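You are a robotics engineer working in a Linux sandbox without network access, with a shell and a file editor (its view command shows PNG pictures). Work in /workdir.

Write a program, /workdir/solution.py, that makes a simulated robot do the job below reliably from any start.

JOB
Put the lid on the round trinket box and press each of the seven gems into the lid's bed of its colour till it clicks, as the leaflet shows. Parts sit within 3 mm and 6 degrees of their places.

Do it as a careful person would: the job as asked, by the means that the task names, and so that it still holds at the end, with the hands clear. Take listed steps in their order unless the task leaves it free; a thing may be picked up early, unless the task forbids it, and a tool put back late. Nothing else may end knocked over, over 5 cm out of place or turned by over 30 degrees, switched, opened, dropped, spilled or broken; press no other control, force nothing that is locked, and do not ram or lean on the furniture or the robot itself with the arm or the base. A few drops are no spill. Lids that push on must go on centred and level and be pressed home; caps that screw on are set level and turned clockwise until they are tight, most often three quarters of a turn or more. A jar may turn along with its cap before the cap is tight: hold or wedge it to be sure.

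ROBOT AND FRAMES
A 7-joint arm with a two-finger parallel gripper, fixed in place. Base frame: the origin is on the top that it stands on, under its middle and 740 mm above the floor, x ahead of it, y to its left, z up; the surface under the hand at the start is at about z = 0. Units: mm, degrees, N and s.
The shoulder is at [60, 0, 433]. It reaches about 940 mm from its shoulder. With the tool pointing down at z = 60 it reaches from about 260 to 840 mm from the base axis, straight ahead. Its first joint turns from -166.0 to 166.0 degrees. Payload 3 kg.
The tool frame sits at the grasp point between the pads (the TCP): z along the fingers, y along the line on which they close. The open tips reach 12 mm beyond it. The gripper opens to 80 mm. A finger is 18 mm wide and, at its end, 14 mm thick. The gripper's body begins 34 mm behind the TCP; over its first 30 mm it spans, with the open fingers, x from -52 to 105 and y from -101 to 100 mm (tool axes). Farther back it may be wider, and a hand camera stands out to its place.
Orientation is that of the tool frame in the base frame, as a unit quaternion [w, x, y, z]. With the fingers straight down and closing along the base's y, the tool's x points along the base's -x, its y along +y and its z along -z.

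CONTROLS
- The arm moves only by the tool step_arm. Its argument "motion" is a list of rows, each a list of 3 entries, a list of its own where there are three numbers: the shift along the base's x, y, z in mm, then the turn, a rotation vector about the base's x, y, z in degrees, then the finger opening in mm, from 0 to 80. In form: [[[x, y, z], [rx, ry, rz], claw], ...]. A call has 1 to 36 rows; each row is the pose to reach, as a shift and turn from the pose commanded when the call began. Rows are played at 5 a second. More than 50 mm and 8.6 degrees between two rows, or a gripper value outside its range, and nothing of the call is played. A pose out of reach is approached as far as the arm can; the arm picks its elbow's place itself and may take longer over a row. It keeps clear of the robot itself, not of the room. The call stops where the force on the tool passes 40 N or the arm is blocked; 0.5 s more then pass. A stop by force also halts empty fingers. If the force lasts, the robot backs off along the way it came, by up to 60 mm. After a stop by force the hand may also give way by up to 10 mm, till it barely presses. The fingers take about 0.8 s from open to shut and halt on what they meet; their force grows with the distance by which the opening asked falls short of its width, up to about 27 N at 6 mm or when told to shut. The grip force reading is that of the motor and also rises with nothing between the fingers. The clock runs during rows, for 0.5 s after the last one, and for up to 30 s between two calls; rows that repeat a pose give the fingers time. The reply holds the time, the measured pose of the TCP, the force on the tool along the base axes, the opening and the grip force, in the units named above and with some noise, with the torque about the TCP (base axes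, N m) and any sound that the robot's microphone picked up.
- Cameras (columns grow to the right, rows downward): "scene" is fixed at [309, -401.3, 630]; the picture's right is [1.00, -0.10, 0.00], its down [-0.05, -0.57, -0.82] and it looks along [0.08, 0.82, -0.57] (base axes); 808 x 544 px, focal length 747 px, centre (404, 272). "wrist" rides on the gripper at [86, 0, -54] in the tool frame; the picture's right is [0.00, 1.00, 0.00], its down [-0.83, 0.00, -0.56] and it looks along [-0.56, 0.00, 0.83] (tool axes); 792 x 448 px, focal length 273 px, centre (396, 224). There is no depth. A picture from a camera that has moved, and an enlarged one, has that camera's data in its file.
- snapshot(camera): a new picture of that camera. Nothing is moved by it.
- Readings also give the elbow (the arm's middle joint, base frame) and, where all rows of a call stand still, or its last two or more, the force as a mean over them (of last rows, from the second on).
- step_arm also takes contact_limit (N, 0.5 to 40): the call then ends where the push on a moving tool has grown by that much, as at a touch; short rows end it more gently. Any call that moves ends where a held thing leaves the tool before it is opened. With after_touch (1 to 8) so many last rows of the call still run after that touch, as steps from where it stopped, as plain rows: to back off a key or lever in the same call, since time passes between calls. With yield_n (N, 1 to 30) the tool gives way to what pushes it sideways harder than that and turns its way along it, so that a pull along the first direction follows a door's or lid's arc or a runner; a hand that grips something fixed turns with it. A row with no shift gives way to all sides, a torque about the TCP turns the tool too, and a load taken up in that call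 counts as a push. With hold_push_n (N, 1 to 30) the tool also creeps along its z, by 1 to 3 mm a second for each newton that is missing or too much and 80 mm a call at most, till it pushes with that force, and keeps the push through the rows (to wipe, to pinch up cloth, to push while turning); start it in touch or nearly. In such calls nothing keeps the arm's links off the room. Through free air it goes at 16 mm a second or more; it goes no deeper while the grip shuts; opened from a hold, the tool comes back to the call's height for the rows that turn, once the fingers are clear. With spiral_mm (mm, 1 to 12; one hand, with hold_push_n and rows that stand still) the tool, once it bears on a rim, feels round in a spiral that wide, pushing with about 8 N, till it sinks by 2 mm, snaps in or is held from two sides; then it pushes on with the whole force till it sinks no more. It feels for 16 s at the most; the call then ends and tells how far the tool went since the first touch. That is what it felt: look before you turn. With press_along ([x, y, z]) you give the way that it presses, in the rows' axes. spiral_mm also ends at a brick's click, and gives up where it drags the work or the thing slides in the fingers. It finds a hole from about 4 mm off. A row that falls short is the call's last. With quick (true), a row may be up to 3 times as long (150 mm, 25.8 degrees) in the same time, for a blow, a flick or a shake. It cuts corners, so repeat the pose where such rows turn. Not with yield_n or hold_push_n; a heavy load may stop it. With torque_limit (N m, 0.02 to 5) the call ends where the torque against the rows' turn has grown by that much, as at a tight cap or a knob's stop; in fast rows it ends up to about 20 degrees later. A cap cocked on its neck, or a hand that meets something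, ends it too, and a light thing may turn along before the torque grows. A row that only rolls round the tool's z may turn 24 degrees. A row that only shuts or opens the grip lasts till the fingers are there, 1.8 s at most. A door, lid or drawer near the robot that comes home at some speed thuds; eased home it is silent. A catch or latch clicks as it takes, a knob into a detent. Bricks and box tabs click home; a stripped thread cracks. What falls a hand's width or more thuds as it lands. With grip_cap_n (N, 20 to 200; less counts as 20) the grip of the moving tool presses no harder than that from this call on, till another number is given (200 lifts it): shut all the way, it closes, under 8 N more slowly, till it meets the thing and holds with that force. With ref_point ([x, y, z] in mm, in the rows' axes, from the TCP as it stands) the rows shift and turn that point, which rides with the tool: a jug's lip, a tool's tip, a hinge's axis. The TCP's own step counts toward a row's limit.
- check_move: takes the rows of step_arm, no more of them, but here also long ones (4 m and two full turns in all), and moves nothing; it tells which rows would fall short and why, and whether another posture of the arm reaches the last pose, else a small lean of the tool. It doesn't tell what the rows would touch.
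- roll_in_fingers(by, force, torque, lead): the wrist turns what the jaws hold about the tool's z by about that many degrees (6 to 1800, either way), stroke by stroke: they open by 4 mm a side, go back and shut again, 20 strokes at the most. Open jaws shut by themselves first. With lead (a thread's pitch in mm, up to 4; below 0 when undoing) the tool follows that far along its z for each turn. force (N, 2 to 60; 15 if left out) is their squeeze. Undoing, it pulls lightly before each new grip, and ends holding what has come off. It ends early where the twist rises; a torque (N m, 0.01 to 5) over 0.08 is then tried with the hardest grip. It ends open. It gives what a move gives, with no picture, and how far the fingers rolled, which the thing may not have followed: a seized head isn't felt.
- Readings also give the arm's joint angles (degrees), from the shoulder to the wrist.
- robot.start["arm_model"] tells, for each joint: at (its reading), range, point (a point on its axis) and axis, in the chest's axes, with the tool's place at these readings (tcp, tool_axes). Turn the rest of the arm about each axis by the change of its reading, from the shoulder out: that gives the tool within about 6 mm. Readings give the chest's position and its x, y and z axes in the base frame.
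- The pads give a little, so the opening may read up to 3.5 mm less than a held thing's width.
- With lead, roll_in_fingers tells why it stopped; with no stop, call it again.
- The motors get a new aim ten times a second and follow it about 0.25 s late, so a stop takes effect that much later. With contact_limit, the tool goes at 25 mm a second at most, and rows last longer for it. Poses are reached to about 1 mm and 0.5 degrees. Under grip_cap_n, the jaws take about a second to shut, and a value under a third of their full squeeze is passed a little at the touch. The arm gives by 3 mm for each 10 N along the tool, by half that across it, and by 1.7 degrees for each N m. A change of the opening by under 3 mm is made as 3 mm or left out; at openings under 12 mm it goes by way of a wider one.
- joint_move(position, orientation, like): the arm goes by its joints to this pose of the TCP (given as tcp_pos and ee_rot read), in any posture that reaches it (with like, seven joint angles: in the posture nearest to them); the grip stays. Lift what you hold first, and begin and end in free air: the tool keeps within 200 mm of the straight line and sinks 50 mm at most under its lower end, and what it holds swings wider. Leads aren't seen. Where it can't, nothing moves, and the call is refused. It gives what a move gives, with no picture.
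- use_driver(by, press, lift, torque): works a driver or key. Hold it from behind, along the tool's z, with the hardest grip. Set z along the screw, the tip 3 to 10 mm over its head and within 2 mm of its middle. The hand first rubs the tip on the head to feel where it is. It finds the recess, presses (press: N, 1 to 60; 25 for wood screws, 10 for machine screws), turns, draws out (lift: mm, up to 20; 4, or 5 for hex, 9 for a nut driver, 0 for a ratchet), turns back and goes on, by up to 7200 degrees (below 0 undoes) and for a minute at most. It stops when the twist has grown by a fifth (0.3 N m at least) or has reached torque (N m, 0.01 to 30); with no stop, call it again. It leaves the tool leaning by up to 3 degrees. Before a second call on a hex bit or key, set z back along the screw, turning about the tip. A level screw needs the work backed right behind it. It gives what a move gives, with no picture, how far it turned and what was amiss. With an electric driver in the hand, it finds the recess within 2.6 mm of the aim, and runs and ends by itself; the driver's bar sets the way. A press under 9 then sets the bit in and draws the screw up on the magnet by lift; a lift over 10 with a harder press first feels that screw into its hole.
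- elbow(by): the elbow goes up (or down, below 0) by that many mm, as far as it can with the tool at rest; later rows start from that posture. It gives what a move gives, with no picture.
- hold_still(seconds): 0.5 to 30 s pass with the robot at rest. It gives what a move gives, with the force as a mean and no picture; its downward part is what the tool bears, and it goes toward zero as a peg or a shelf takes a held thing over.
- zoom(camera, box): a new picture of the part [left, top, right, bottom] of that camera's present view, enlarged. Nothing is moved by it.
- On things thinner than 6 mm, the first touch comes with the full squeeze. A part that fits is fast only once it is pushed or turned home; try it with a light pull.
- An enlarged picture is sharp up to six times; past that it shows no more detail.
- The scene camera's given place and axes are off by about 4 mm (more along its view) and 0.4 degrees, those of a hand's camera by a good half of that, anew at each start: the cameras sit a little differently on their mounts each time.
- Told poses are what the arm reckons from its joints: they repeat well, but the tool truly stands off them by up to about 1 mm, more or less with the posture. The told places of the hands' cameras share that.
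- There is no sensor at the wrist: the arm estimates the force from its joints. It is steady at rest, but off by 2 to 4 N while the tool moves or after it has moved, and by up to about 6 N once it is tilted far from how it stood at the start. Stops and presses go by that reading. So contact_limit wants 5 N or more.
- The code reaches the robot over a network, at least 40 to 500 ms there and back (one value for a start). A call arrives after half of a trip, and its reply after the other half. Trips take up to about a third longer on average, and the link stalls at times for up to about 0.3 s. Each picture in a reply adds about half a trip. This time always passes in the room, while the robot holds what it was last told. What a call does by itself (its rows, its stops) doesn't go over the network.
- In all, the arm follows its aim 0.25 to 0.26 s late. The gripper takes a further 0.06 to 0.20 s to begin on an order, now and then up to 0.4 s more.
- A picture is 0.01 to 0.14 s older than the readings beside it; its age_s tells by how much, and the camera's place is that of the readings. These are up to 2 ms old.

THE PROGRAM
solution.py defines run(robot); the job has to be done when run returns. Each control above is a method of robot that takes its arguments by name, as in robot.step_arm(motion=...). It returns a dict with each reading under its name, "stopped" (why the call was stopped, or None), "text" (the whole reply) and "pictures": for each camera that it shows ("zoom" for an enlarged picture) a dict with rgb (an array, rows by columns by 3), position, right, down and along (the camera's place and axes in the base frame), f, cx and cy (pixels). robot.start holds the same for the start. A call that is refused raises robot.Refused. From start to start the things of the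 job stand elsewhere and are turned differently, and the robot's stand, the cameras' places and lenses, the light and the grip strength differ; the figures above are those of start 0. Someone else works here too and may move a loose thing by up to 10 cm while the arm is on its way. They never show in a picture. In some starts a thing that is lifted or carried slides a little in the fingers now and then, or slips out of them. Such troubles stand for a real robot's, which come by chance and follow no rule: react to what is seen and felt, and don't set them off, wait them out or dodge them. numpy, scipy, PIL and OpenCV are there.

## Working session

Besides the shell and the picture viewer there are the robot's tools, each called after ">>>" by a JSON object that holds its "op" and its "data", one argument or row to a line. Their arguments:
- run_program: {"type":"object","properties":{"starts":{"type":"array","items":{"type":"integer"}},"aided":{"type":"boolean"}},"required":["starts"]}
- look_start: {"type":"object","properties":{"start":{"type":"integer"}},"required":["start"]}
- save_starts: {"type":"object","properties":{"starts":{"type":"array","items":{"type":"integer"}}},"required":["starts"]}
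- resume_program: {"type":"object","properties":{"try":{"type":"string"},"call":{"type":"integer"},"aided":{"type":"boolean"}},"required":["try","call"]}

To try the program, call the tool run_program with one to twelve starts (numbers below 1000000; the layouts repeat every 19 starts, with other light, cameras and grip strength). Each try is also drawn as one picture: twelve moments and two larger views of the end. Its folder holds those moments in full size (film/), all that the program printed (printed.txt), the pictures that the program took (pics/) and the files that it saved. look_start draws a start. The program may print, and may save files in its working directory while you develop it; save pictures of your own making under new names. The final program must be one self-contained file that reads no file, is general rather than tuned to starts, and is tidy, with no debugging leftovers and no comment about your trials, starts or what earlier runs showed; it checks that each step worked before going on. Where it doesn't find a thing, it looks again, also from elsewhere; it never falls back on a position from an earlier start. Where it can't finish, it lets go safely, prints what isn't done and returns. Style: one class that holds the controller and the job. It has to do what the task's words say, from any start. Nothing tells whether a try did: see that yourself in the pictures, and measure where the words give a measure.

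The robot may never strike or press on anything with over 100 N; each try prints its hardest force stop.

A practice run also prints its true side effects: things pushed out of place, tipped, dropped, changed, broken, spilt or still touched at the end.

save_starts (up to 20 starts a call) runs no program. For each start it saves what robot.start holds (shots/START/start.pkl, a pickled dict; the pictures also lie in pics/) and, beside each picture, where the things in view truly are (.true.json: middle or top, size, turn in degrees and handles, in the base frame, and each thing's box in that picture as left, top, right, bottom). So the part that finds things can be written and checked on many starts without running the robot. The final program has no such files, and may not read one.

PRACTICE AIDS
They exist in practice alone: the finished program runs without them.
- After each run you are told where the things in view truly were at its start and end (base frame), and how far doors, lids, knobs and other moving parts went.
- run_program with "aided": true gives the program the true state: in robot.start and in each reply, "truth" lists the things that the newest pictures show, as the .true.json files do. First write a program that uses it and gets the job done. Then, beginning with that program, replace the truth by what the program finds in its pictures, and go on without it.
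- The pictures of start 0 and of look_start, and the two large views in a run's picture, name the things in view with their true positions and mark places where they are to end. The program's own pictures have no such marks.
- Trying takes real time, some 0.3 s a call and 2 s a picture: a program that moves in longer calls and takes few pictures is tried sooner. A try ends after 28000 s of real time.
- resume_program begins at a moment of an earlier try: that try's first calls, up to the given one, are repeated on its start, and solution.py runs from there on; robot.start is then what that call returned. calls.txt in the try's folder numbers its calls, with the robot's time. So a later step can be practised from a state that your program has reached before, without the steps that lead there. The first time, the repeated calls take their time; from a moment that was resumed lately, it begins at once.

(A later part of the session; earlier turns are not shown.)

>>> {"op": "run_program", "data": {
  "starts": [37,22,27]
}}

```text
start 37: the program ran to its end; ended at 784 s after 351 calls; force stops 1, the hardest at 40 N; side effects: none; picture: runs/012_start37/film.png
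truly, at the start (base frame, mm): round trinket box middle [223.0, 491.0, 25.0], turned 45.0 degrees; trinket box lid middle [46.0, 336.0, 26.0], turned 47.0 degrees; red teardrop gem middle [234.0, 611.0, 7.0], turned -18.0 degrees; orange teardrop gem middle [332.0, 583.0, 14.0], turned 128.0 degrees; yellow teardrop gem middle [419.0, 660.0, 14.0], turned -148.0 degrees; green teardrop gem middle [422.0, 601.0, 14.0], turned -141.0 degrees; blue teardrop gem middle [290.0, 612.0, 14.0], turned 179.0 degrees; purple teardrop gem middle [277.0, 716.0, 8.0], turned -150.0 degrees; round pink gem middle [383.0, 679.0, 14.0], turned 131.0 degrees; lid board middle [46.0, 336.0, 3.0], turned 47.0 degrees; jewelled box leaflet middle [61.0, 714.0, 133.0], turned 38.0 degrees
truly, at the end (base frame, mm): round trinket box middle [223.0, 492.0, 25.0], turned 45.0 degrees; trinket box lid middle [224.0, 492.0, 63.0], turned 45.0 degrees; red teardrop gem middle [234.0, 611.0, 7.0], turned -18.0 degrees; orange teardrop gem middle [234.0, 534.0, 64.0], turned 46.0 degrees; yellow teardrop gem middle [266.0, 502.0, 64.0], turned 46.0 degrees; green teardrop gem middle [254.0, 462.0, 64.0], turned 45.0 degrees; blue teardrop gem middle [214.0, 449.0, 64.0], turned 46.0 degrees; purple teardrop gem middle [273.0, 730.0, 8.0], turned -95.0 degrees; round pink gem middle [224.0, 492.0, 86.0], turned 140.0 degrees; gem board middle [350.0, 633.0, 3.0], turned 45.0 degrees; lid board middle [46.0, 336.0, 3.0], turned 47.0 degrees; jewelled box leaflet middle [61.0, 714.0, 133.0], turned 38.0 degrees
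-2.0, 2.0] w 16.0 q3 13.3  
[410] == purple [277.2 713.9   6.8] tilt 90 low 0.3 (271, np.float64(1.4), 24.8, 1.8, 10, 0, np.False_) | F [1.0, 3.0, 1.0] w 80.1 q3 -17.9  
[416] confirm_gem purple 0.96 [ 0.1 -0.2  0. ] | F [1.0, -1.0, 0.0] w 33.9 q3 14.6  
[423] missed [ 0.3  0.2 -1. ] | F [-0.0, -1.0, 3.0] w 16.0 q3 14.2  
[676] == blue [290.1 610.4  13.6] tilt 0 low 6.1 (8, np.float64(6.1), 16.5, 0.0, 0, 0, np.True_) | F [-0.0, 2.0, 0.0] w 79.8 q3 -27.9  
[685] confirm_gem blue 0.9 [ 0.1 -0.2  0. ] | F [1.0, 0.0, -1.0] w 25.5 q3 14.4  
[692] took [-0.1  0.  -0.2] | F [0.0, 2.0, 1.0] w 15.4 q3 13.0  
[701] confirm_lid 0.94 [ 0.  -0.3 -0. ] [ 0.  -0.  -0.5] | F [-0.0, 2.0, 1.0] w 15.4 q3 -6.4  
[701] in hand 0.7 0.78 [-2.1  0.3  1.2] [-0.3  0.2  0.6] | F [-0.0, 2.0, 1.0] w 15.4 q3 -6.4  
[708] touch [0.5 0.4 0.4] | F [0.0, 1.0, 0.0] w 15.4 q3 -4.5 stopped in row 10: the force on the tool changed by as much as was ask 
[710] push [ 0.3  0.6 -1.7] | F [-3.0, -4.0, 22.0] w 15.4 q3 -4.1  snap
[716] == green [422.1 600.9  13.9] tilt 0 low 6.4 (22, np.float64(6.4), 16.5, 0.0, 0, 0, np.True_) | F [-1.0, 1.0, -1.0] w 24.4 q3 -6.5  
[723] confirm_gem green 0.89 [ 0.5  0.5 -0. ] | F [1.0, 1.0, -0.0] w 24.4 q3 -29.5  
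[729] took [0.3 0.2 0.7] | F [-0.0, 1.0, 1.0] w 15.4 q3 -27.7  
[740] confirm_lid 0.87 [-0.6 -1.1 -0. ] [0.  0.  0.5] | F [-0.0, 1.0, -0.0] w 15.4 q3 0.9  
[740] in hand 0.88 0.88 [-0.6  0.5  0.1] [-0.1 -0.4  0. ] | F [-0.0, 1.0, -0.0] w 15.4 q3 0.9  
[746] touch [0.2 0.  1. ] | F [-1.0, 1.0, -1.0] w 15.4 q3 0.3 stopped in row 11: the force on the tool changed by as much as was ask 
[749] push [-0.2  0.1 -1.5] | F [-4.0, -7.0, 21.0] w 15.4 q3 0.3  snap
[754] == pink [333.3 684.7  13.7] tilt 0 low 6.2 (7, np.float64(6.2), 16.5, 0.0, 0, 0, np.True_) | F [0.0, -1.0, -1.0] w 24.4 q3 0.9  
[757] confirm_gem pink 0.96 [-0.3 -0.1  0. ] | F [3.0, 0.0, -0.0] w 24.4 q3 -0.6  
[764] took [-0.3  0.2 -0. ] | F [-0.0, -1.0, 1.0] w 15.4 q3 -0.8  
[770] confirm_lid 0.87 [ 0.7 -0.1  0. ] [-0.   0.  -0.5] | F [0.0, -0.0, -0.0] w 15.4 q3 -2.2  
[770] in hand 0.91 0.91 [-0.2  0.7  0. ] [ 0.  -0.1  1. ] | F [0.0, -0.0, -0.0] w 15.4 q3 -2.2  
[776] touch [-0.1  0.1  1.9] | F [-1.0, -1.0, 1.0] w 15.4 q3 -1.7 stopped in row 9: the force on the tool changed by as much as was aske 
[778] push [-0.2  0.2 -0.2] | F [-4.0, -9.0, 22.0] w 15.4 q3 -1.4  snap
{'yellow': True, 'orange': True, 'red': False, 'purple': False, 'blue': True, 'green': True, 'pink': True} 783.6 411.272691488266

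start 22: the program ran to its end; ended at 618 s after 303 calls; force stops 0; side effects: none; picture: runs/012_start22/film.png
truly, at the start (base frame, mm): round trinket box middle [190.0, -455.0, 25.0], turned -90.0 degrees; trinket box lid middle [194.0, -230.0, 26.0], turned -97.0 degrees; red teardrop gem middle [282.0, -674.0, 14.0], turned 96.0 degrees; orange teardrop gem middle [214.0, -582.0, 14.0], turned -72.0 degrees; yellow teardrop gem middle [162.0, -597.0, 14.0], turned -165.0 degrees; green teardrop gem middle [260.0, -617.0, 14.0], turned -44.0 degrees; blue teardrop gem middle [124.0, -597.0, 14.0], turned 83.0 degrees; purple teardrop gem middle [135.0, -712.0, 14.0], turned 44.0 degrees; round pink gem middle [120.0, -671.0, 14.0], turned 169.0 degrees
truly, at the end (base frame, mm): round trinket box middle [190.0, -456.0, 25.0], turned -90.0 degrees; trinket box lid middle [191.0, -456.0, 63.0], turned -90.0 degrees; red teardrop gem middle [233.0, -456.0, 64.0], turned -91.0 degrees; orange teardrop gem middle [214.0, -493.0, 64.0], turned -89.0 degrees; yellow teardrop gem middle [162.0, -597.0, 14.0], turned -165.0 degrees; green teardrop gem middle [148.0, -456.0, 64.0], turned -91.0 degrees; blue teardrop gem middle [168.0, -419.0, 64.0], turned -89.0 degrees; purple teardrop gem middle [213.0, -419.0, 64.0], turned -90.0 degrees; round pink gem middle [191.0, -456.0, 86.0], turned 169.0 degrees; gem board middle [200.0, -645.0, 3.0], turned -90.0 degrees; lid board middle [194.0, -230.0, 3.0], turned -97.0 degrees; jewelled box leaflet middle [459.0, -418.0, 133.0], turned -91.0 degrees
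 0.96 0.96 [-0.2 -0.1 -0.6] [ 0.2 -2.3 -0.1] | F [-0.0, -1.0, 0.0] w 25.2 q3 10.6  
[503] put_down [ -10. -516.   -0.] [0. 0.] 5 130 1 tilt 2 | F [-0.0, -1.0, 0.0] w 25.2 q3 10.6  
[510] set 1.1 | F [-1.0, -2.0, 2.0] w 25.2 q3 -0.9 stopped in row 9: the force on the tool changed by as much as was aske 
[527] == blue [  -9.1 -516.2    8.3] tilt 0 low 0.8 (0, np.float64(6.8), 16.5, 0.0, 0, 0, np.True_) | F [-2.0, 0.0, 1.0] w 80.1 q3 -15.5  
[535] confirm_gem blue 0.77 [ 0.   0.1 -0. ] | F [0.0, -0.0, 1.0] w 25.5 q3 9.7  
[541] took [-0.2 -0.4  0.7] | F [-0.0, -1.0, 1.0] w 15.1 q3 8.0  
[548] confirm_lid 0.94 [ 0.3  0.  -0. ] [-0. -0.  0.] | F [-0.0, -1.0, -0.0] w 15.1 q3 -3.1  
[548] in hand 0.92 0.92 [-1.1 -0.4 -0.5] [ 0.1 -1.4  0.2] | F [-0.0, -1.0, -0.0] w 15.1 q3 -3.1  
[553] touch [ 0.1 -0.2  2.2] | F [-0.0, -0.0, 1.0] w 15.1 q3 -1.7 stopped in row 9: the force on the tool changed by as much as was aske 
[555] push [-0.4  0.   0.7] | F [-2.0, 8.0, 22.0] w 15.1 q3 -1.5  snap
[560] == green [ 259.6 -617.8   14.3] tilt 0 low 6.8 (0, np.float64(3.3), 16.5, 0.0, 0, 0, np.True_) | F [-0.0, -1.0, -2.0] w 24.1 q3 -3.4  
[565] confirm_gem green 0.98 [ 0.1 -0.   0. ] | F [1.0, -1.0, 0.0] w 24.1 q3 12.0  
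[571] took [ 0.  -0.2  0.6] | F [-0.0, -1.0, 1.0] w 15.1 q3 10.9  
[577] confirm_lid 0.91 [ 0.1  0.2 -0. ] [ 0.  -0.  -0.1] | F [-0.0, -2.0, -1.0] w 15.1 q3 3.7  
[577] in hand 0.91 0.91 [-0.5 -0.3 -0.2] [ 0.2 -0.1 -0.3] | F [-0.0, -2.0, -1.0] w 15.1 q3 3.7  
[582] touch [ 0.2 -0.1  2. ] | F [0.0, -1.0, 1.0] w 15.1 q3 2.3 stopped in row 8: the force on the tool changed by as much as was aske 
[584] push [-0.  -0.1  0.8] | F [-2.0, 7.0, 23.0] w 15.1 q3 2.2  snap
[589] == pink [ 120.1 -671.3   14.2] tilt 0 low 6.7 (0, np.float64(6.7), 16.5, 0.0, 0, 0, np.True_) | F [-1.0, -2.0, 0.0] w 24.1 q3 3.2  
[593] confirm_gem pink 0.97 [-0.2  0.   0. ] | F [0.0, -1.0, 0.0] w 24.1 q3 -5.9  
[599] took [0.1 0.1 0. ] | F [-1.0, -1.0, 1.0] w 15.4 q3 -5.5  
[605] confirm_lid 0.88 [-0.  -0.2 -0. ] [-0.  0.  0.] | F [-0.0, -1.0, -1.0] w 15.4 q3 -5.2  
[605] in hand 0.96 0.96 [-0.1 -0.2 -0.1] [-0.1 -0.2  0.9] | F [-0.0, -1.0, -1.0] w 15.4 q3 -5.2  
[610] touch [ 0.1 -0.1  2.4] | F [-0.0, -1.0, 1.0] w 15.4 q3 -3.7 stopped in row 10: the force on the tool changed by as much as was ask 
[613] push [ 0.3 -0.9 -0.5] | F [-0.0, 4.0, 22.0] w 15.4 q3 -3.5  snap
{'yellow': False, 'orange': True, 'red': True, 'purple': True, 'blue': True, 'green': True, 'pink': True} 617.6 339.70894837379456

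start 27: the program ran to its end; ended at 428 s after 234 calls; force stops 0; side effects: none; picture: runs/012_start27/film.png
truly, at the start (base frame, mm): round trinket box middle [360.0, -263.0, 25.0], turned -43.0 degrees; trinket box lid middle [202.0, -133.0, 26.0], turned -49.0 degrees; red teardrop gem middle [544.0, -376.0, 14.0], turned 0.0 degrees; orange teardrop gem middle [463.0, -413.0, 14.0], turned -37.0 degrees; yellow teardrop gem middle [485.0, -507.0, 14.0], turned 49.0 degrees; green teardrop gem middle [607.0, -396.0, 11.0], turned -24.0 degrees; blue teardrop gem middle [500.0, -403.0, 14.0], turned -45.0 degrees; purple teardrop gem middle [538.0, -438.0, 14.0], turned 165.0 degrees; round pink gem middle [426.0, -445.0, 14.0], turned -115.0 degrees; jewelled box leaflet middle [572.0, -133.0, 133.0], turned -52.0 degrees; lid board middle [202.0, -133.0, 3.0], turned -49.0 degrees
truly, at the end (base frame, mm): round trinket box middle [359.0, -262.0, 25.0], turned -42.0 degrees; trinket box lid middle [358.0, -262.0, 63.0], turned -42.0 degrees; red teardrop gem middle [572.0, -348.0, 7.0], turned 74.0 degrees; orange teardrop gem middle [401.0, -270.0, 64.0], turned -45.0 degrees; yellow teardrop gem middle [370.0, -304.0, 64.0], turned -44.0 degrees; green teardrop gem middle [614.0, -396.0, 7.0], turned -75.0 degrees; blue teardrop gem middle [315.0, -254.0, 64.0], turned -42.0 degrees; purple teardrop gem middle [346.0, -220.0, 64.0], turned -43.0 degrees; round pink gem middle [358.0, -262.0, 86.0], turned -124.0 degrees; lid board middle [202.0, -133.0, 3.0], turned -49.0 degrees; gem board middle [491.0, -421.0, 3.0], turned -45.0 degrees; jewelled box leaflet middle [572.0, -133.0, 133.0], turned -52.0 degrees
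 
[306] push [ 0.5 -0.4 -0.4] | F [-5.0, 1.0, 22.0] w 15.3 q3 -4.9  snap
[311] == blue [ 500.3 -403.1   14. ] tilt 0 low 6.5 (0, np.float64(6.5), 16.5, 0.0, 0, 0, np.True_) | F [-0.0, -0.0, -0.0] w 24.1 q3 6.9  
[316] confirm_gem blue 0.93 [0.1 0.1 0. ] | F [-2.0, -1.0, 0.0] w 24.1 q3 2.7  
[321] took [-0.4  0.2 -0.1] | F [-2.0, -2.0, 1.0] w 15.3 q3 2.3  
[327] confirm_lid 0.94 [0.6 0.  0. ] [ 0.  -0.   0.3] | F [-1.0, -1.0, 1.0] w 15.3 q3 -0.6  
[327] in hand 0.93 0.93 [-0.4 -0.2  0.1] [ 0.1 -1.4 -0.1] | F [-1.0, -1.0, 1.0] w 15.3 q3 -0.6  
[331] touch [0.2 0.1 1.3] | F [-2.0, -1.0, 2.0] w 15.3 q3 -2.4 stopped in row 10: the force on the tool changed by as much as was ask 
[334] push [ 0.1  0.2 -0.6] | F [-6.0, 3.0, 23.0] w 15.3 q3 -2.4  snap
[338] == green [ 605.4 -397.7   11.7] tilt 35 low 0.7 (154, np.float64(1.9), 16.5, 0.0, 16, 16, np.False_) | F [-2.0, -0.0, -1.0] w 24.1 q3 -1.3  
[342] confirm_gem green 0.18 [-1.4  1.1  0. ] | F [-2.0, -1.0, 0.0] w 24.1 q3 16.3  
[354] == green [ 613.2 -395.6    7.2] tilt 90 low 0.7 (273, np.float64(1.5), 24.8, 1.8, 20, 0, np.False_) | F [-1.0, -1.0, 0.0] w 79.9 q3 -19.7  
[360] confirm_gem green 0.98 [-0.3 -0.1 -0. ] | F [-1.0, -1.0, 1.0] w 33.3 q3 15.1  
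[365] missed [ 0.  -0.2 -0.9] | F [-2.0, 1.0, 4.0] w 15.6 q3 14.5  
[380] == green [ 613.  -397.6    7.2] tilt 90 low 0.7 None | F [-0.0, -0.0, 0.0] w 79.6 q3 -18.8  
[380] == pink [ 425.2 -445.8   14.4] tilt 0 low 6.9 (0, np.float64(6.9), 16.5, 0.0, 0, 0, np.True_) | F [-0.0, -0.0, 0.0] w 79.6 q3 -18.8  
[384] confirm_gem pink 0.88 [-0.2 -0.3 -0. ] | F [-1.0, -1.0, -0.0] w 25.8 q3 -11.0  
[389] took [ 0.1  0.1 -0.3] | F [-1.0, -2.0, 0.0] w 15.3 q3 -8.8  
[401] == pink [ 424.8 -446.2   14.2] tilt 0 low 6.7 (0, np.float64(6.7), 16.5, 0.0, 0, 0, np.True_) | F [-1.0, -2.0, 0.0] w 79.9 q3 10.5  
[407] confirm_gem pink 0.93 [0.3 0.  0. ] | F [-1.0, -2.0, 1.0] w 25.2 q3 -11.9  
[412] took [ 0.4  0.2 -0. ] | F [-1.0, -1.0, -0.0] w 15.6 q3 -9.9  
[417] confirm_lid 0.91 [-0.2 -0.1 -0. ] [ 0.  0. -0.] | F [-1.0, -1.0, -0.0] w 15.6 q3 -10.7  
[417] in hand 0.94 0.94 [-0.4 -0.1 -0.1] [ 0.  -0.6  0.2] | F [-1.0, -1.0, -0.0] w 15.6 q3 -10.7  
[422] touch [ 0.1 -0.   1.9] | F [-1.0, -2.0, 0.0] w 15.6 q3 -5.6 stopped in row 9: the force on the tool changed by as much as was aske 
[424] push [ 0.6 -0.1  0.3] | F [-4.0, 4.0, 23.0] w 15.6 q3 -4.8  snap
{'yellow': True, 'orange': True, 'red': False, 'purple': True, 'blue': True, 'green': False, 'pink': True} 428.0 258.7972722053528
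```

```bash
cd /workdir; cut -c1-170 runs/012_start37/printed.txt | sed 's/np.float64//g' | head -90
```

```text
True True [ 2.231e+02  4.919e+02 -1.000e-01] [-0.2  1.1 -3.8] 37.1
[48] lid at [ 46.6 336.4  24. ] [ 0.  -0.  47.2] | F [1.0, 0.0, -0.0] w 80.1 q3 8.1  
[48] take_lid 10 14.92508862700317 0.0 | F [1.0, 0.0, -0.0] w 80.1 q3 8.1  
[53] confirm_lid 0.86 [-0.1  0.2 -0.4] [-0.   0.1  0.1] | F [-1.0, -1.0, -1.0] w 56.0 q3 -4.2  
[66] box 0.99 [-0.3  0.4 -0. ] | F [1.0, 1.0, -3.0] w 27.7 q3 6.5  
[66] confirm_lid 0.88 [ 0.2  0.5 -0.2] [-0.1 -0.3  0.1] | F [1.0, 1.0, -3.0] w 27.7 q3 6.5  
[73] lid touch [-0.3  0.8 -0.1] | F [2.0, -0.0, -2.0] w 27.7 q3 5.1 stopped in row 12: the force on the tool changed by as much as was ask 
[94] lid at [223.3 492.5  60.6] [-0.1 -0.2 44.9] | F [-1.0, 1.0, -0.0] w 79.8 q3 18.7  
closed True
[200] == yellow [420.9 659.5  14.3] tilt 0 low 6.8 (14, (6.8), 16.5, 0.0, 0, 0, np.True_) | F [0.0, 1.0, 1.0] w 79.8 q3 10.0  
[204] confirm_gem yellow 0.8 [ 0.4 -0.1  0. ] | F [1.0, 0.0, -0.0] w 25.5 q3 9.2  
[211] took [0.  0.6 0.1] | F [0.0, 0.0, -1.0] w 15.4 q3 9.1  
[220] confirm_lid 0.89 [ 0.1  0.5 -0. ] [0.  0.1 0.1] | F [2.0, 0.0, -1.0] w 15.4 q3 -20.3  
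[220] in hand 0.91 0.91 [-1.2  0.4  0.5] [-0.5 -3.1  1.4] | F [2.0, 0.0, -1.0] w 15.4 q3 -20.3  
[227] touch [0.4 0.5 1.3] | F [1.0, 1.0, 4.0] w 15.4 q3 -17.4 stopped in row 10: the force on the tool changed by as much as was ask 
[229] push [ 0.8  0.5 -1.8] | F [-1.0, -5.0, 22.0] w 15.4 q3 -16.9  snap
[235] == orange [334.  583.3  14. ] tilt 0 low 6.5 (110, (1.7), 16.5, 0.0, 10, 0, np.False_) | F [1.0, 0.0, 0.0] w 24.4 q3 -18.7  
[242] confirm_gem orange 0.87 [ 0.7 -0.1  0. ] | F [1.0, 1.0, 1.0] w 24.4 q3 11.3  
[249] took [-0.3  0.6  0.7] | F [1.0, -1.0, 1.0] w 15.7 q3 10.9  
[251] in hand 0.89 0.89 [-0.5  0.4 -0.2] [-0.1 -0.9  1.7] | F [0.0, 1.0, 0.0] w 15.7 q3 11.4  
[251] in hand 0.88 0.88 [-0.5  0.4 -0.2] [-0.1 -0.9  1.7] | F [0.0, 1.0, 0.0] w 15.7 q3 11.4  
[251] put_down [406. 392.  -0.] [-10.   0.] 5 200 22 tilt 1 | F [0.0, 1.0, 0.0] w 15.7 q3 11.4  
[262] set 0.5 | F [2.0, 2.0, 1.0] w 15.7 q3 -9.2 stopped in row 9: the force on the tool changed by as much as was aske 
[279] == orange [402.9 392.5   7.9] tilt 0 low 0.4 (0, (6.4), 16.5, 0.0, 0, 0, np.True_) | F [1.0, 2.0, -0.0] w 79.8 q3 0.9  
[287] confirm_gem orange 0.89 [0.4 0.1 0. ] | F [1.0, 2.0, -0.0] w 25.2 q3 -21.6  
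[293] took [-0.3  0.2  0.1] | F [-1.0, -1.0, 2.0] w 15.4 q3 -18.7  
[299] confirm_lid 0.83 [-0.5  0.1 -0. ] [-0.   0.   0.1] | F [-1.0, 1.0, 0.0] w 15.4 q3 -16.1  
[299] in hand 0.85 0.85 [-0.7  0.2  0.5] [-0.3 -2.6  1.8] | F [-1.0, 1.0, 0.0] w 15.4 q3 -16.1  
[306] touch [-0.   0.9  0.2] | F [0.0, 0.0, 7.0] w 15.4 q3 -15.6  
[308] push [ 0.2  1.  -1.4] | F [-3.0, -7.0, 23.0] w 15.4 q3 -15.2  snap
[314] == red [234.8 611.9   6.5] tilt 90 low -0.0 None | F [0.0, 1.0, 1.0] w 24.4 q3 -16.5  
[314] == purple [277.  715.5   6.7] tilt 90 low 0.2 (271, (1.3), 24.8, 1.8, 15, 0, np.False_) | F [0.0, 1.0, 1.0] w 24.4 q3 -16.5  
[317] confirm_gem purple 0.97 [-0.2 -0.4 -0. ] | F [-0.0, 0.0, 1.0] w 33.3 q3 1.3  
[323] missed [ 0.8  0.5 -0.4] | F [0.0, 1.0, 4.0] w 16.0 q3 1.6  
[344] == purple [276.1 714.4   6.7] tilt 90 low 0.2 (271, (1.4), 24.8, 1.8, 10, 0, np.False_) | F [0.0, -1.0, -2.0] w 79.8 q3 -8.4  
[350] confirm_gem purple 0.97 [ 0.2 -0.5 -0. ] | F [1.0, 0.0, -0.0] w 33.9 q3 22.6  
[356] missed [ 0.5 -0.  -1. ] | F [-0.0, -2.0, 5.0] w 30.2 q3 21.4 stopped in row 1: the force on the tool passed its limit at 40 N (the  
[378] == purple [276.1 714.7   6.6] tilt 90 low 0.1 (271, (1.3), 24.8, 1.8, 10, 0, np.False_) | F [1.0, 3.0, 0.0] w 79.2 q3 -20.4  
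[384] confirm_gem purple 0.98 [ 0.2 -0.1  0. ] | F [0.0, -1.0, -0.0] w 33.9 q3 13.5  
[391] missed [ 0.2  0.3 -0.9] | F [0.0, -2.0, 2.0] w 16.0 q3 13.3  
[410] == purple [277.2 713.9   6.8] tilt 90 low 0.3 (271, (1.4), 24.8, 1.8, 10, 0, np.False_) | F [1.0, 3.0, 1.0] w 80.1 q3 -17.9  
[416] confirm_gem purple 0.96 [ 0.1 -0.2  0. ] | F [1.0, -1.0, 0.0] w 33.9 q3 14.6  
[423] missed [ 0.3  0.2 -1. ] | F [-0.0, -1.0, 3.0] w 16.0 q3 14.2  
[676] == blue [290.1 610.4  13.6] tilt 0 low 6.1 (8, (6.1), 16.5, 0.0, 0, 0, np.True_) | F [-0.0, 2.0, 0.0] w 79.8 q3 -27.9  
[685] confirm_gem blue 0.9 [ 0.1 -0.2  0. ] | F [1.0, 0.0, -1.0] w 25.5 q3 14.4  
[692] took [-0.1  0.  -0.2] | F [0.0, 2.0, 1.0] w 15.4 q3 13.0  
[701] confirm_lid 0.94 [ 0.  -0.3 -0. ] [ 0.  -0.  -0.5] | F [-0.0, 2.0, 1.0] w 15.4 q3 -6.4  
[701] in hand 0.7 0.78 [-2.1  0.3  1.2] [-0.3  0.2  0.6] | F [-0.0, 2.0, 1.0] w 15.4 q3 -6.4  
[708] touch [0.5 0.4 0.4] | F [0.0, 1.0, 0.0] w 15.4 q3 -4.5 stopped in row 10: the force on the tool changed by as much as was ask 
[710] push [ 0.3  0.6 -1.7] | F [-3.0, -4.0, 22.0] w 15.4 q3 -4.1  snap
[716] == green [422.1 600.9  13.9] tilt 0 low 6.4 (22, (6.4), 16.5, 0.0, 0, 0, np.True_) | F [-1.0, 1.0, -1.0] w 24.4 q3 -6.5  
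[723] confirm_gem green 0.89 [ 0.5  0.5 -0. ] | F [1.0, 1.0, -0.0] w 24.4 q3 -29.5  
[729] took [0.3 0.2 0.7] | F [-0.0, 1.0, 1.0] w 15.4 q3 -27.7  
[740] confirm_lid 0.87 [-0.6 -1.1 -0. ] [0.  0.  0.5] | F [-0.0, 1.0, -0.0] w 15.4 q3 0.9  
[740] in hand 0.88 0.88 [-0.6  0.5  0.1] [-0.1 -0.4  0. ] | F [-0.0, 1.0, -0.0] w 15.4 q3 0.9  
[746] touch [0.2 0.  1. ] | F [-1.0, 1.0, -1.0] w 15.4 q3 0.3 stopped in row 11: the force on the tool changed by as much as was ask 
[749] push [-0.2  0.1 -1.5] | F [-4.0, -7.0, 21.0] w 15.4 q3 0.3  snap
[754] == pink [333.3 684.7  13.7] tilt 0 low 6.2 (7, (6.2), 16.5, 0.0, 0, 0, np.True_) | F [0.0, -1.0, -1.0] w 24.4 q3 0.9  
[757] confirm_gem pink 0.96 [-0.3 -0.1  0. ] | F [3.0, 0.0, -0.0] w 24.4 q3 -0.6  
[764] took [-0.3  0.2 -0. ] | F [-0.0, -1.0, 1.0] w 15.4 q3 -0.8  
[770] confirm_lid 0.87 [ 0.7 -0.1  0. ] [-0.   0.  -0.5] | F [0.0, -0.0, -0.0] w 15.4 q3 -2.2  
[770] in hand 0.91 0.91 [-0.2  0.7  0. ] [ 0.  -0.1  1. ] | F [0.0, -0.0, -0.0] w 15.4 q3 -2.2  
[776] touch [-0.1  0.1  1.9] | F [-1.0, -1.0, 1.0] w 15.4 q3 -1.7 stopped in row 9: the force on the tool changed by as much as was aske 
[778] push [-0.2  0.2 -0.2] | F [-4.0, -9.0, 22.0] w 15.4 q3 -1.4  snap
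{'yellow': True, 'orange': True, 'red': False, 'purple': False, 'blue': True, 'green': True, 'pink': True} 783.6 411.272691488266
```

```bash
cd /workdir; cut -c1-170 runs/012_start22/printed.txt | sed 's/np.float64//g' | head -70; echo; cut -c1-170 runs/012_start27/printed.txt | sed 's/np.float64//g' | head -50
```

```text
True True [ 190.3 -455.4   -0. ] [-0.5  1.2 -0.1] 33.9
[42] lid at [ 194.1 -230.1   23.9] [  0.1  -0.2 -96.6] | F [-0.0, -0.0, -1.0] w 80.1 q3 21.6  
[42] take_lid 9 21.741170407623827 0.0 | F [-0.0, -0.0, -1.0] w 80.1 q3 21.6  
[47] confirm_lid 0.83 [ 0.3 -0.4 -0.1] [-0.1  0.1  0. ] | F [-1.0, -0.0, -0.0] w 56.0 q3 -12.8  
[59] box 1.0 [-0.2  0.1 -0. ] | F [0.0, 0.0, -4.0] w 26.9 q3 13.1  
[59] confirm_lid 0.88 [-0.4  0.2  0.1] [-0.  -0.1  0.1] | F [0.0, 0.0, -4.0] w 26.9 q3 13.1  
[65] lid touch [0.5 0.5 0.6] | F [-1.0, 0.0, -3.0] w 26.9 q3 8.4 stopped in row 12: the force on the tool changed by as much as was ask 
[85] lid at [ 190.9 -455.7   60.7] [  0.1  -0.  -89.7] | F [2.0, -1.0, 0.0] w 80.1 q3 34.5  
closed True
[189] == yellow [ 162.7 -598.6   14.1] tilt 0 low 6.6 None | F [1.0, -1.0, -2.0] w 80.1 q3 8.4  
[189] == orange [ 212.6 -582.7   14. ] tilt 0 low 6.5 (102, (4.0), 16.5, 0.0, 10, 0, np.False_) | F [1.0, -1.0, -2.0] w 80.1 q3 8.4  
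[194] confirm_gem orange 0.77 [ 0.  -0.5 -0. ] | F [-0.0, 0.0, -2.0] w 25.8 q3 -14.2  
[200] took [0.2 0.1 0.3] | F [1.0, 1.0, -1.0] w 15.1 q3 -13.3  
[202] in hand 0.91 0.91 [ 0.1 -0.2 -0.3] [-0.2  0.6 -0.5] | F [0.0, 2.0, -2.0] w 15.1 q3 -14.0  
[202] in hand 0.91 0.91 [ 0.1 -0.2 -0.3] [-0.2  0.6 -0.5] | F [0.0, 2.0, -2.0] w 15.1 q3 -14.0  
[202] put_down [ -10. -516.   -0.] [10.  0.] 3 200 24 tilt 1 | F [0.0, 2.0, -2.0] w 15.1 q3 -14.0  
[210] set 0.9 | F [1.0, -0.0, 2.0] w 15.1 q3 -11.1 stopped in row 9: the force on the tool changed by as much as was aske 
[225] == orange [ -15.9 -519.8    8.2] tilt 0 low 0.7 (0, (6.7), 16.5, 0.0, 0, 0, np.True_) | F [1.0, 1.0, 0.0] w 80.1 q3 -21.8  
[232] confirm_gem orange 0.85 [-0.2  0.3  0. ] | F [0.0, -1.0, -1.0] w 25.5 q3 4.3  
[239] took [-0.1  0.3 -0.1] | F [-0.0, -0.0, 1.0] w 15.1 q3 3.1  
[283] == orange [ 108.4 -522.2    7.2] tilt 90 low 0.7 (182, (1.9), 24.8, 1.8, 20, 0, np.False_) | F [-1.0, -2.0, 2.0] w 79.5 q3 15.9  
[286] confirm_gem orange 0.04 [2.  2.3 0. ] | F [-1.0, 0.0, 0.0] w 33.6 q3 28.0  
[330] == orange [  53.5 -529.2    7.4] tilt 90 low 0.9 (182, (2.1), 24.8, 1.8, 20, 0, np.False_) | F [-0.0, -1.0, -1.0] w 80.1 q3 -13.5  
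[336] confirm_gem orange 0.88 [-0.7  0.1 -0. ] | F [-1.0, -1.0, 0.0] w 33.3 q3 28.0  
[342] took [ 0.1  0.4 -2. ] | F [-2.0, -1.0, 1.0] w 22.7 q3 25.4  
[344] in hand 0.77 0.77 [ 0.  -0.1  1.7] [ 0.2 10.4 -0.5] | F [0.0, -2.0, -2.0] w 22.7 q3 26.9  
[344] in hand 0.78 0.78 [ 0.  -0.1  1.7] [ 0.2 10.4 -0.7] | F [0.0, -2.0, -2.0] w 22.7 q3 26.9  
[344] put_down [ -10. -516.   -0.] [50.  0.] 46 260 50 tilt 10 | F [0.0, -2.0, -2.0] w 22.7 q3 26.9  
[350] put_down [ -10. -486.   -0.] [50.  0.] 46 260 50 tilt 10 | F [1.0, 1.0, 0.0] w 22.7 q3 49.3  
[350] put_down [   0. -486.   -0.] [50.  0.] 46 270 57 tilt 10 | F [2.0, 0.0, -0.0] w 22.7 q3 49.2  
[352] put_down [ -10. -456.   -0.] [50.  0.] 46 250 43 tilt 10 | F [2.0, 0.0, 0.0] w 22.7 q3 49.2  
[352] put_down [ -10. -561.   -0.] [50.  0.] 46 260 49 tilt 10 | F [2.0, -0.0, 0.0] w 22.7 q3 49.1  
[354] put_down [  20. -501.   -0.] [50.  0.] 46 350 68 tilt 10 | F [2.0, 2.0, 1.0] w 22.7 q3 50.3  
[368] set -0.6 | F [-1.0, 1.0, 4.0] w 22.7 q3 44.2  
[386] == orange [  24.2 -500.3    8.1] tilt 0 low 0.6 (36, (1.5), 16.5, 0.0, 0, 0, np.True_) | F [0.0, -1.0, 0.0] w 79.5 q3 14.4  
[392] confirm_gem orange 0.93 [-0.2 -0.2  0. ] | F [1.0, -1.0, -0.0] w 25.2 q3 -3.5  
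[398] took [-0.7  0.3  0. ] | F [-1.0, 0.0, 0.0] w 15.1 q3 -1.6  
[408] confirm_lid 0.89 [-0.4 -0.2 -0. ] [0.  0.  0.1] | F [-2.0, 0.0, 1.0] w 15.1 q3 26.9  
[408] in hand 0.83 0.83 [ 0.5 -0.3  0.7] [ 0.   0.3 -0. ] | F [-2.0, 0.0, 1.0] w 15.1 q3 26.9  
[413] touch [-0.1  0.   2.5] | F [-0.0, 0.0, 2.0] w 15.1 q3 23.7 stopped in row 9: the force on the tool changed by as much as was aske 
[415] push [ 0.4 -0.2  1. ] | F [-3.0, 8.0, 23.0] w 15.1 q3 23.4  snap
[420] == red [ 281.9 -674.3   14.1] tilt 0 low 6.6 (18, (4.4), 16.5, 0.0, 0, 0, np.True_) | F [-1.0, 0.0, -0.0] w 24.1 q3 26.4  
[431] confirm_gem red 0.9 [ 0.   0.1 -0. ] | F [0.0, -1.0, 0.0] w 24.1 q3 -20.3  
[436] took [ 0.3 -0.3 -0.1] | F [0.0, -3.0, 1.0] w 15.1 q3 -18.1  
[446] confirm_lid 0.84 [ 0.2  0.1 -0. ] [ 0.  -0.  -0.2] | F [-0.0, -1.0, 0.0] w 15.1 q3 10.3  
[446] in hand 0.9 0.9 [-0.3 -0.2 -0.2] [ 0.1 -0.  -0.4] | F [-0.0, -1.0, 0.0] w 15.1 q3 10.3  
[451] touch [-0.3 -0.2  1.8] | F [0.0, -1.0, 1.0] w 15.1 q3 7.7 stopped in row 8: the force on the tool changed by as much as was aske 
[453] push [0.2 0.  0.6] | F [-3.0, 7.0, 23.0] w 15.1 q3 7.4  snap
[458] == purple [ 136.8 -713.1   14.2] tilt 0 low 6.7 (0, (6.7), 16.5, 0.0, 0, 0, np.True_) | F [-0.0, -0.0, 1.0] w 24.1 q3 9.8  
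[462] confirm_gem purple 0.93 [-0.1 -0.1  0. ] | F [-0.0, -0.0, -0.0] w 24.1 q3 12.4  
[468] took [-0.6 -0.5  0. ] | F [2.0, -1.0, 1.0] w 15.1 q3 12.1  
[476] confirm_lid 0.85 [ 0.4 -0.2 -0. ] [ 0.  -0.  -0.1] | F [0.0, -1.0, 1.0] w 15.1 q3 -7.2  
[476] in hand 0.94 0.94 [-0.8 -0.2 -0.1] [ 0.1 -1.7  0.1] | F [0.0, -1.0, 1.0] w 15.1 q3 -7.2  
[482] touch [-0.4 -0.1  2.5] | F [-1.0, -1.0, 1.0] w 15.1 q3 -3.8 stopped in row 9: the force on the tool changed by as much as was aske 
[484] push [-0.2  0.1  0.6] | F [-3.0, 6.0, 22.0] w 15.1 q3 -3.7  snap
[489] == blue [ 122.9 -596.6   14.2] tilt 0 low 6.7 (115, (3.7), 26.4, 0.0, 0, 0, np.False_) | F [-1.0, -0.0, -1.0] w 24.1 q3 -6.6  
[496] confirm_gem blue 0.88 [-0.2 -0.1  0. ] | F [-2.0, 0.0, -1.0] w 35.0 q3 11.0  
[502] took [-0.2 -0.3  0.2] | F [-1.0, -1.0, 1.0] w 25.2 q3 9.7  
[503] in hand 0.97 0.97 [-0.1 -0.1 -0.6] [ 0.2 -2.3 -0.1] | F [-0.0, -1.0, 0.0] w 25.2 q3 10.6  
[503] in hand 0.96 0.96 [-0.2 -0.1 -0.6] [ 0.2 -2.3 -0.1] | F [-0.0, -1.0, 0.0] w 25.2 q3 10.6  
[503] put_down [ -10. -516.   -0.] [0. 0.] 5 130 1 tilt 2 | F [-0.0, -1.0, 0.0] w 25.2 q3 10.6  
[510] set 1.1 | F [-1.0, -2.0, 2.0] w 25.2 q3 -0.9 stopped in row 9: the force on the tool changed by as much as was aske 
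[527] == blue [  -9.1 -516.2    8.3] tilt 0 low 0.8 (0, (6.8), 16.5, 0.0, 0, 0, np.True_) | F [-2.0, 0.0, 1.0] w 80.1 q3 -15.5  
[535] confirm_gem blue 0.77 [ 0.   0.1 -0. ] | F [0.0, -0.0, 1.0] w 25.5 q3 9.7  
[541] took [-0.2 -0.4  0.7] | F [-0.0, -1.0, 1.0] w 15.1 q3 8.0  
[548] confirm_lid 0.94 [ 0.3  0.  -0. ] [-0. -0.  0.] | F [-0.0, -1.0, -0.0] w 15.1 q3 -3.1  
[548] in hand 0.92 0.92 [-1.1 -0.4 -0.5] [ 0.1 -1.4  0.2] | F [-0.0, -1.0, -0.0] w 15.1 q3 -3.1  
[553] touch [ 0.1 -0.2  2.2] | F [-0.0, -0.0, 1.0] w 15.1 q3 -1.7 stopped in row 9: the force on the tool changed by as much as was aske 
[555] push [-0.4  0.   0.7] | F [-2.0, 8.0, 22.0] w 15.1 q3 -1.5  snap
[560] == green [ 259.6 -617.8   14.3] tilt 0 low 6.8 (0, (3.3), 16.5, 0.0, 0, 0, np.True_) | F [-0.0, -1.0, -2.0] w 24.1 q3 -3.4  

True True [ 358.7 -264.4   -0. ] [-0.9  1.8 -2.9] 26.1
[38] lid at [ 201.5 -134.    23.7] [ -0.2   0.  -48.8] | F [-2.0, -1.0, 1.0] w 79.9 q3 46.3  
[38] take_lid 28 3.7060912417905456 3.4037946788334983 | F [-2.0, -1.0, 1.0] w 79.9 q3 46.3  
[52] confirm_lid 0.91 [-0.1  0.1 -0. ] [ 0. -0. -0.] | F [-1.0, -2.0, 1.0] w 56.1 q3 21.7  
[62] box 1.0 [-0.4 -0.2 -0. ] | F [-2.0, -1.0, -3.0] w 27.9 q3 19.5  
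[62] confirm_lid 0.84 [-0.5 -1.  -0.2] [-0.   0.1  0.2] | F [-2.0, -1.0, -3.0] w 27.9 q3 19.5  
[66] lid touch [0.1 0.3 6.1] | F [-1.0, -1.0, -4.0] w 27.9 q3 21.1 stopped in row 8: the force on the tool changed by as much as was aske 
[91] lid at [ 356.9 -263.3   60.7] [ -0.2   0.1 -43. ] | F [-2.0, -0.0, 1.0] w 79.6 q3 31.7  
closed True
[182] == yellow [ 482.5 -507.1   14.3] tilt 0 low 6.8 (0, (6.8), 16.5, 0.0, 0, 0, np.True_) | F [0.0, -1.0, -0.0] w 79.6 q3 -19.9  
[186] confirm_gem yellow 0.76 [0.  0.4 0. ] | F [-1.0, -1.0, 0.0] w 25.5 q3 -2.4  
[191] took [ 0.5 -0.2 -0.1] | F [-1.0, -1.0, 1.0] w 15.3 q3 -2.3  
[197] confirm_lid 0.92 [ 0.2  0.2 -0. ] [0.1 0.  0. ] | F [-1.0, -1.0, 1.0] w 15.3 q3 -15.1  
[197] in hand 0.66 0.83 [-3.5  0.3  2.8] [-0.2 -3.7 -2.4] | F [-1.0, -1.0, 1.0] w 15.3 q3 -15.1  
[202] touch [-0.1 -0.2  0.3] | F [-1.0, -1.0, 1.0] w 15.3 q3 -11.6 stopped in row 9: the force on the tool changed by as much as was aske 
[204] push [ 0.7 -1.5 -3.7] | F [-4.0, -1.0, 21.0] w 15.3 q3 -10.7  snap
[209] == orange [ 459.9 -414.8   14.1] tilt 0 low 6.6 (0, (5.9), 16.5, 0.0, 0, 0, np.True_) | F [-2.0, -0.0, -0.0] w 24.1 q3 -15.1  
[212] confirm_gem orange 0.8 [0.3 0.1 0. ] | F [-2.0, -2.0, -0.0] w 24.1 q3 -6.8  
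[217] took [-0.1 -0.3 -0.2] | F [-1.0, -1.0, 1.0] w 15.3 q3 -5.2  
[222] confirm_lid 0.91 [-0.3  0.7 -0. ] [-0.   0.   0.1] | F [-2.0, -2.0, 0.0] w 15.3 q3 -5.9  
[222] in hand 0.72 0.76 [-0.2  0.   0.4] [-0.5 -2.7 -2.6] | F [-2.0, -2.0, 0.0] w 15.3 q3 -5.9  
[227] touch [0.3 0.1 1.6] | F [-1.0, -1.0, 3.0] w 15.3 q3 -6.2 stopped in row 9: the force on the tool changed by as much as was aske 
[229] push [ 0.4  0.1 -0.1] | F [-4.0, 2.0, 22.0] w 15.3 q3 -6.4  snap
[234] == red [ 543.6 -376.9   14.1] tilt 0 low 6.6 (0, (6.6), 16.5, 0.0, 0, 0, np.True_) | F [-1.0, -1.0, -1.0] w 24.1 q3 -9.1  
[238] confirm_gem red 0.87 [-0.4  0.  -0. ] | F [-1.0, -2.0, 1.0] w 24.1 q3 8.9  
[243] took [ 0.7  0.4 -0.2] | F [-1.0, -1.0, 0.0] w 15.3 q3 8.0  
[283] == red [ 571. -349.    7.] tilt 90 low 0.5 None | F [-1.0, -1.0, 0.0] w 79.9 q3 -8.0  
[283] == purple [ 536.4 -437.1   14.4] tilt 0 low 6.9 (0, (6.9), 16.5, 0.0, 0, 0, np.True_) | F [-1.0, -1.0, 0.0] w 79.9 q3 -8.0  
[286] confirm_gem purple 0.87 [ 0.2 -0.2  0. ] | F [-2.0, -1.0, 1.0] w 25.8 q3 -1.3  
[291] took [-0.  -0.9  0.1] | F [-2.0, -2.0, 1.0] w 15.3 q3 -1.3  
[300] confirm_lid 0.89 [-0.6 -0.3 -0. ] [-0. -0. -0.] | F [-0.0, -1.0, 1.0] w 15.3 q3 9.4  
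[300] in hand 0.87 0.87 [ 0.4 -0.1  0.3] [-0.2 -0.7 -0.3] | F [-0.0, -1.0, 1.0] w 15.3 q3 9.4  
[304] touch [ 0.7 -0.4  1.5] | F [-2.0, -1.0, 1.0] w 15.3 q3 -1.9 stopped in row 9: the force on the tool changed by as much as was aske 
[306] push [ 0.5 -0.4 -0.4] | F [-5.0, 1.0, 22.0] w 15.3 q3 -4.9  snap
[311] == blue [ 500.3 -403.1   14. ] tilt 0 low 6.5 (0, (6.5), 16.5, 0.0, 0, 0, np.True_) | F [-0.0, -0.0, -0.0] w 24.1 q3 6.9  
[316] confirm_gem blue 0.93 [0.1 0.1 0. ] | F [-2.0, -1.0, 0.0] w 24.1 q3 2.7  
[321] took [-0.4  0.2 -0.1] | F [-2.0, -2.0, 1.0] w 15.3 q3 2.3  
[327] confirm_lid 0.94 [0.6 0.  0. ] [ 0.  -0.   0.3] | F [-1.0, -1.0, 1.0] w 15.3 q3 -0.6  
[327] in hand 0.93 0.93 [-0.4 -0.2  0.1] [ 0.1 -1.4 -0.1] | F [-1.0, -1.0, 1.0] w 15.3 q3 -0.6  
[331] touch [0.2 0.1 1.3] | F [-2.0, -1.0, 2.0] w 15.3 q3 -2.4 stopped in row 10: the force on the tool changed by as much as was ask 
[334] push [ 0.1  0.2 -0.6] | F [-6.0, 3.0, 23.0] w 15.3 q3 -2.4  snap
[338] == green [ 605.4 -397.7   11.7] tilt 35 low 0.7 (154, (1.9), 16.5, 0.0, 16, 16, np.False_) | F [-2.0, -0.0, -1.0] w 24.1 q3 -1.3  
[342] confirm_gem green 0.18 [-1.4  1.1  0. ] | F [-2.0, -1.0, 0.0] w 24.1 q3 16.3  
[354] == green [ 613.2 -395.6    7.2] tilt 90 low 0.7 (273, (1.5), 24.8, 1.8, 20, 0, np.False_) | F [-1.0, -1.0, 0.0] w 79.9 q3 -19.7  
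[360] confirm_gem green 0.98 [-0.3 -0.1 -0. ] | F [-1.0, -1.0, 1.0] w 33.3 q3 15.1  
[365] missed [ 0.  -0.2 -0.9] | F [-2.0, 1.0, 4.0] w 15.6 q3 14.5  
[380] == green [ 613.  -397.6    7.2] tilt 90 low 0.7 None | F [-0.0, -0.0, 0.0] w 79.6 q3 -18.8  
[380] == pink [ 425.2 -445.8   14.4] tilt 0 low 6.9 (0, (6.9), 16.5, 0.0, 0, 0, np.True_) | F [-0.0, -0.0, 0.0] w 79.6 q3 -18.8  
[384] confirm_gem pink 0.88 [-0.2 -0.3 -0. ] | F [-1.0, -1.0, -0.0] w 25.8 q3 -11.0  
[389] took [ 0.1  0.1 -0.3] | F [-1.0, -2.0, 0.0] w 15.3 q3 -8.8  
```

```bash
cd /workdir; awk '$2>236 && $2<246' runs/012_start22/calls.txt; echo; awk '$2>241 && $2<250' runs/012_start27/calls.txt;  awk '$2>386 && $2<394' runs/012_start27/calls.txt; awk '$2>314 && $2<360' runs/012_start37/calls.txt; ls runs/012_start37/film; grep -n "missed" runs/012_start37/printed.txt
```

```text
117 236.9 s step_arm
118 238.7 s step_arm
119 240.5 s step_arm
120 243.6 s step_arm

131 242.0 s step_arm
132 243.4 s step_arm
133 244.9 s step_arm
134 246.8 s step_arm
135 248.8 s step_arm
136 248.8 s zoom
211 387.2 s step_arm
212 388.6 s step_arm
213 390.1 s step_arm
214 392.6 s step_arm
215 392.7 s zoom
145 316.9 s step_arm
146 317.3 s zoom
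147 319.0 s step_arm
148 321.7 s step_arm
149 323.4 s step_arm
150 325.2 s step_arm
151 327.1 s step_arm
152 331.7 s step_arm
153 332.1 s zoom
154 336.6 s step_arm
155 337.0 s zoom
156 342.1 s step_arm
157 343.9 s elbow
158 344.3 s zoom
159 350.0 s step_arm
160 350.4 s zoom
161 352.2 s step_arm
162 354.9 s step_arm
163 356.0 s step_arm
164 357.7 s step_arm
165 359.6 s step_arm
00_0s.png
01_32s.png
02_73s.png
03_98s.png
04_139s.png
05_175s.png
06_257s.png
07_323s.png
08_450s.png
09_562s.png
10_739s.png
11_784s.png
34:[323] missed [ 0.8  0.5 -0.4] | F [0.0, 1.0, 4.0] w 16.0 q3 1.6  
37:[356] missed [ 0.5 -0.  -1. ] | F [-0.0, -2.0, 5.0] w 30.2 q3 21.4 stopped in row 1: the force on the tool passed its limit at 40 N (the  
40:[391] missed [ 0.2  0.3 -0.9] | F [0.0, -2.0, 2.0] w 16.0 q3 13.3  
43:[423] missed [ 0.3  0.2 -1. ] | F [-0.0, -1.0, 3.0] w 16.0 q3 14.2  
```

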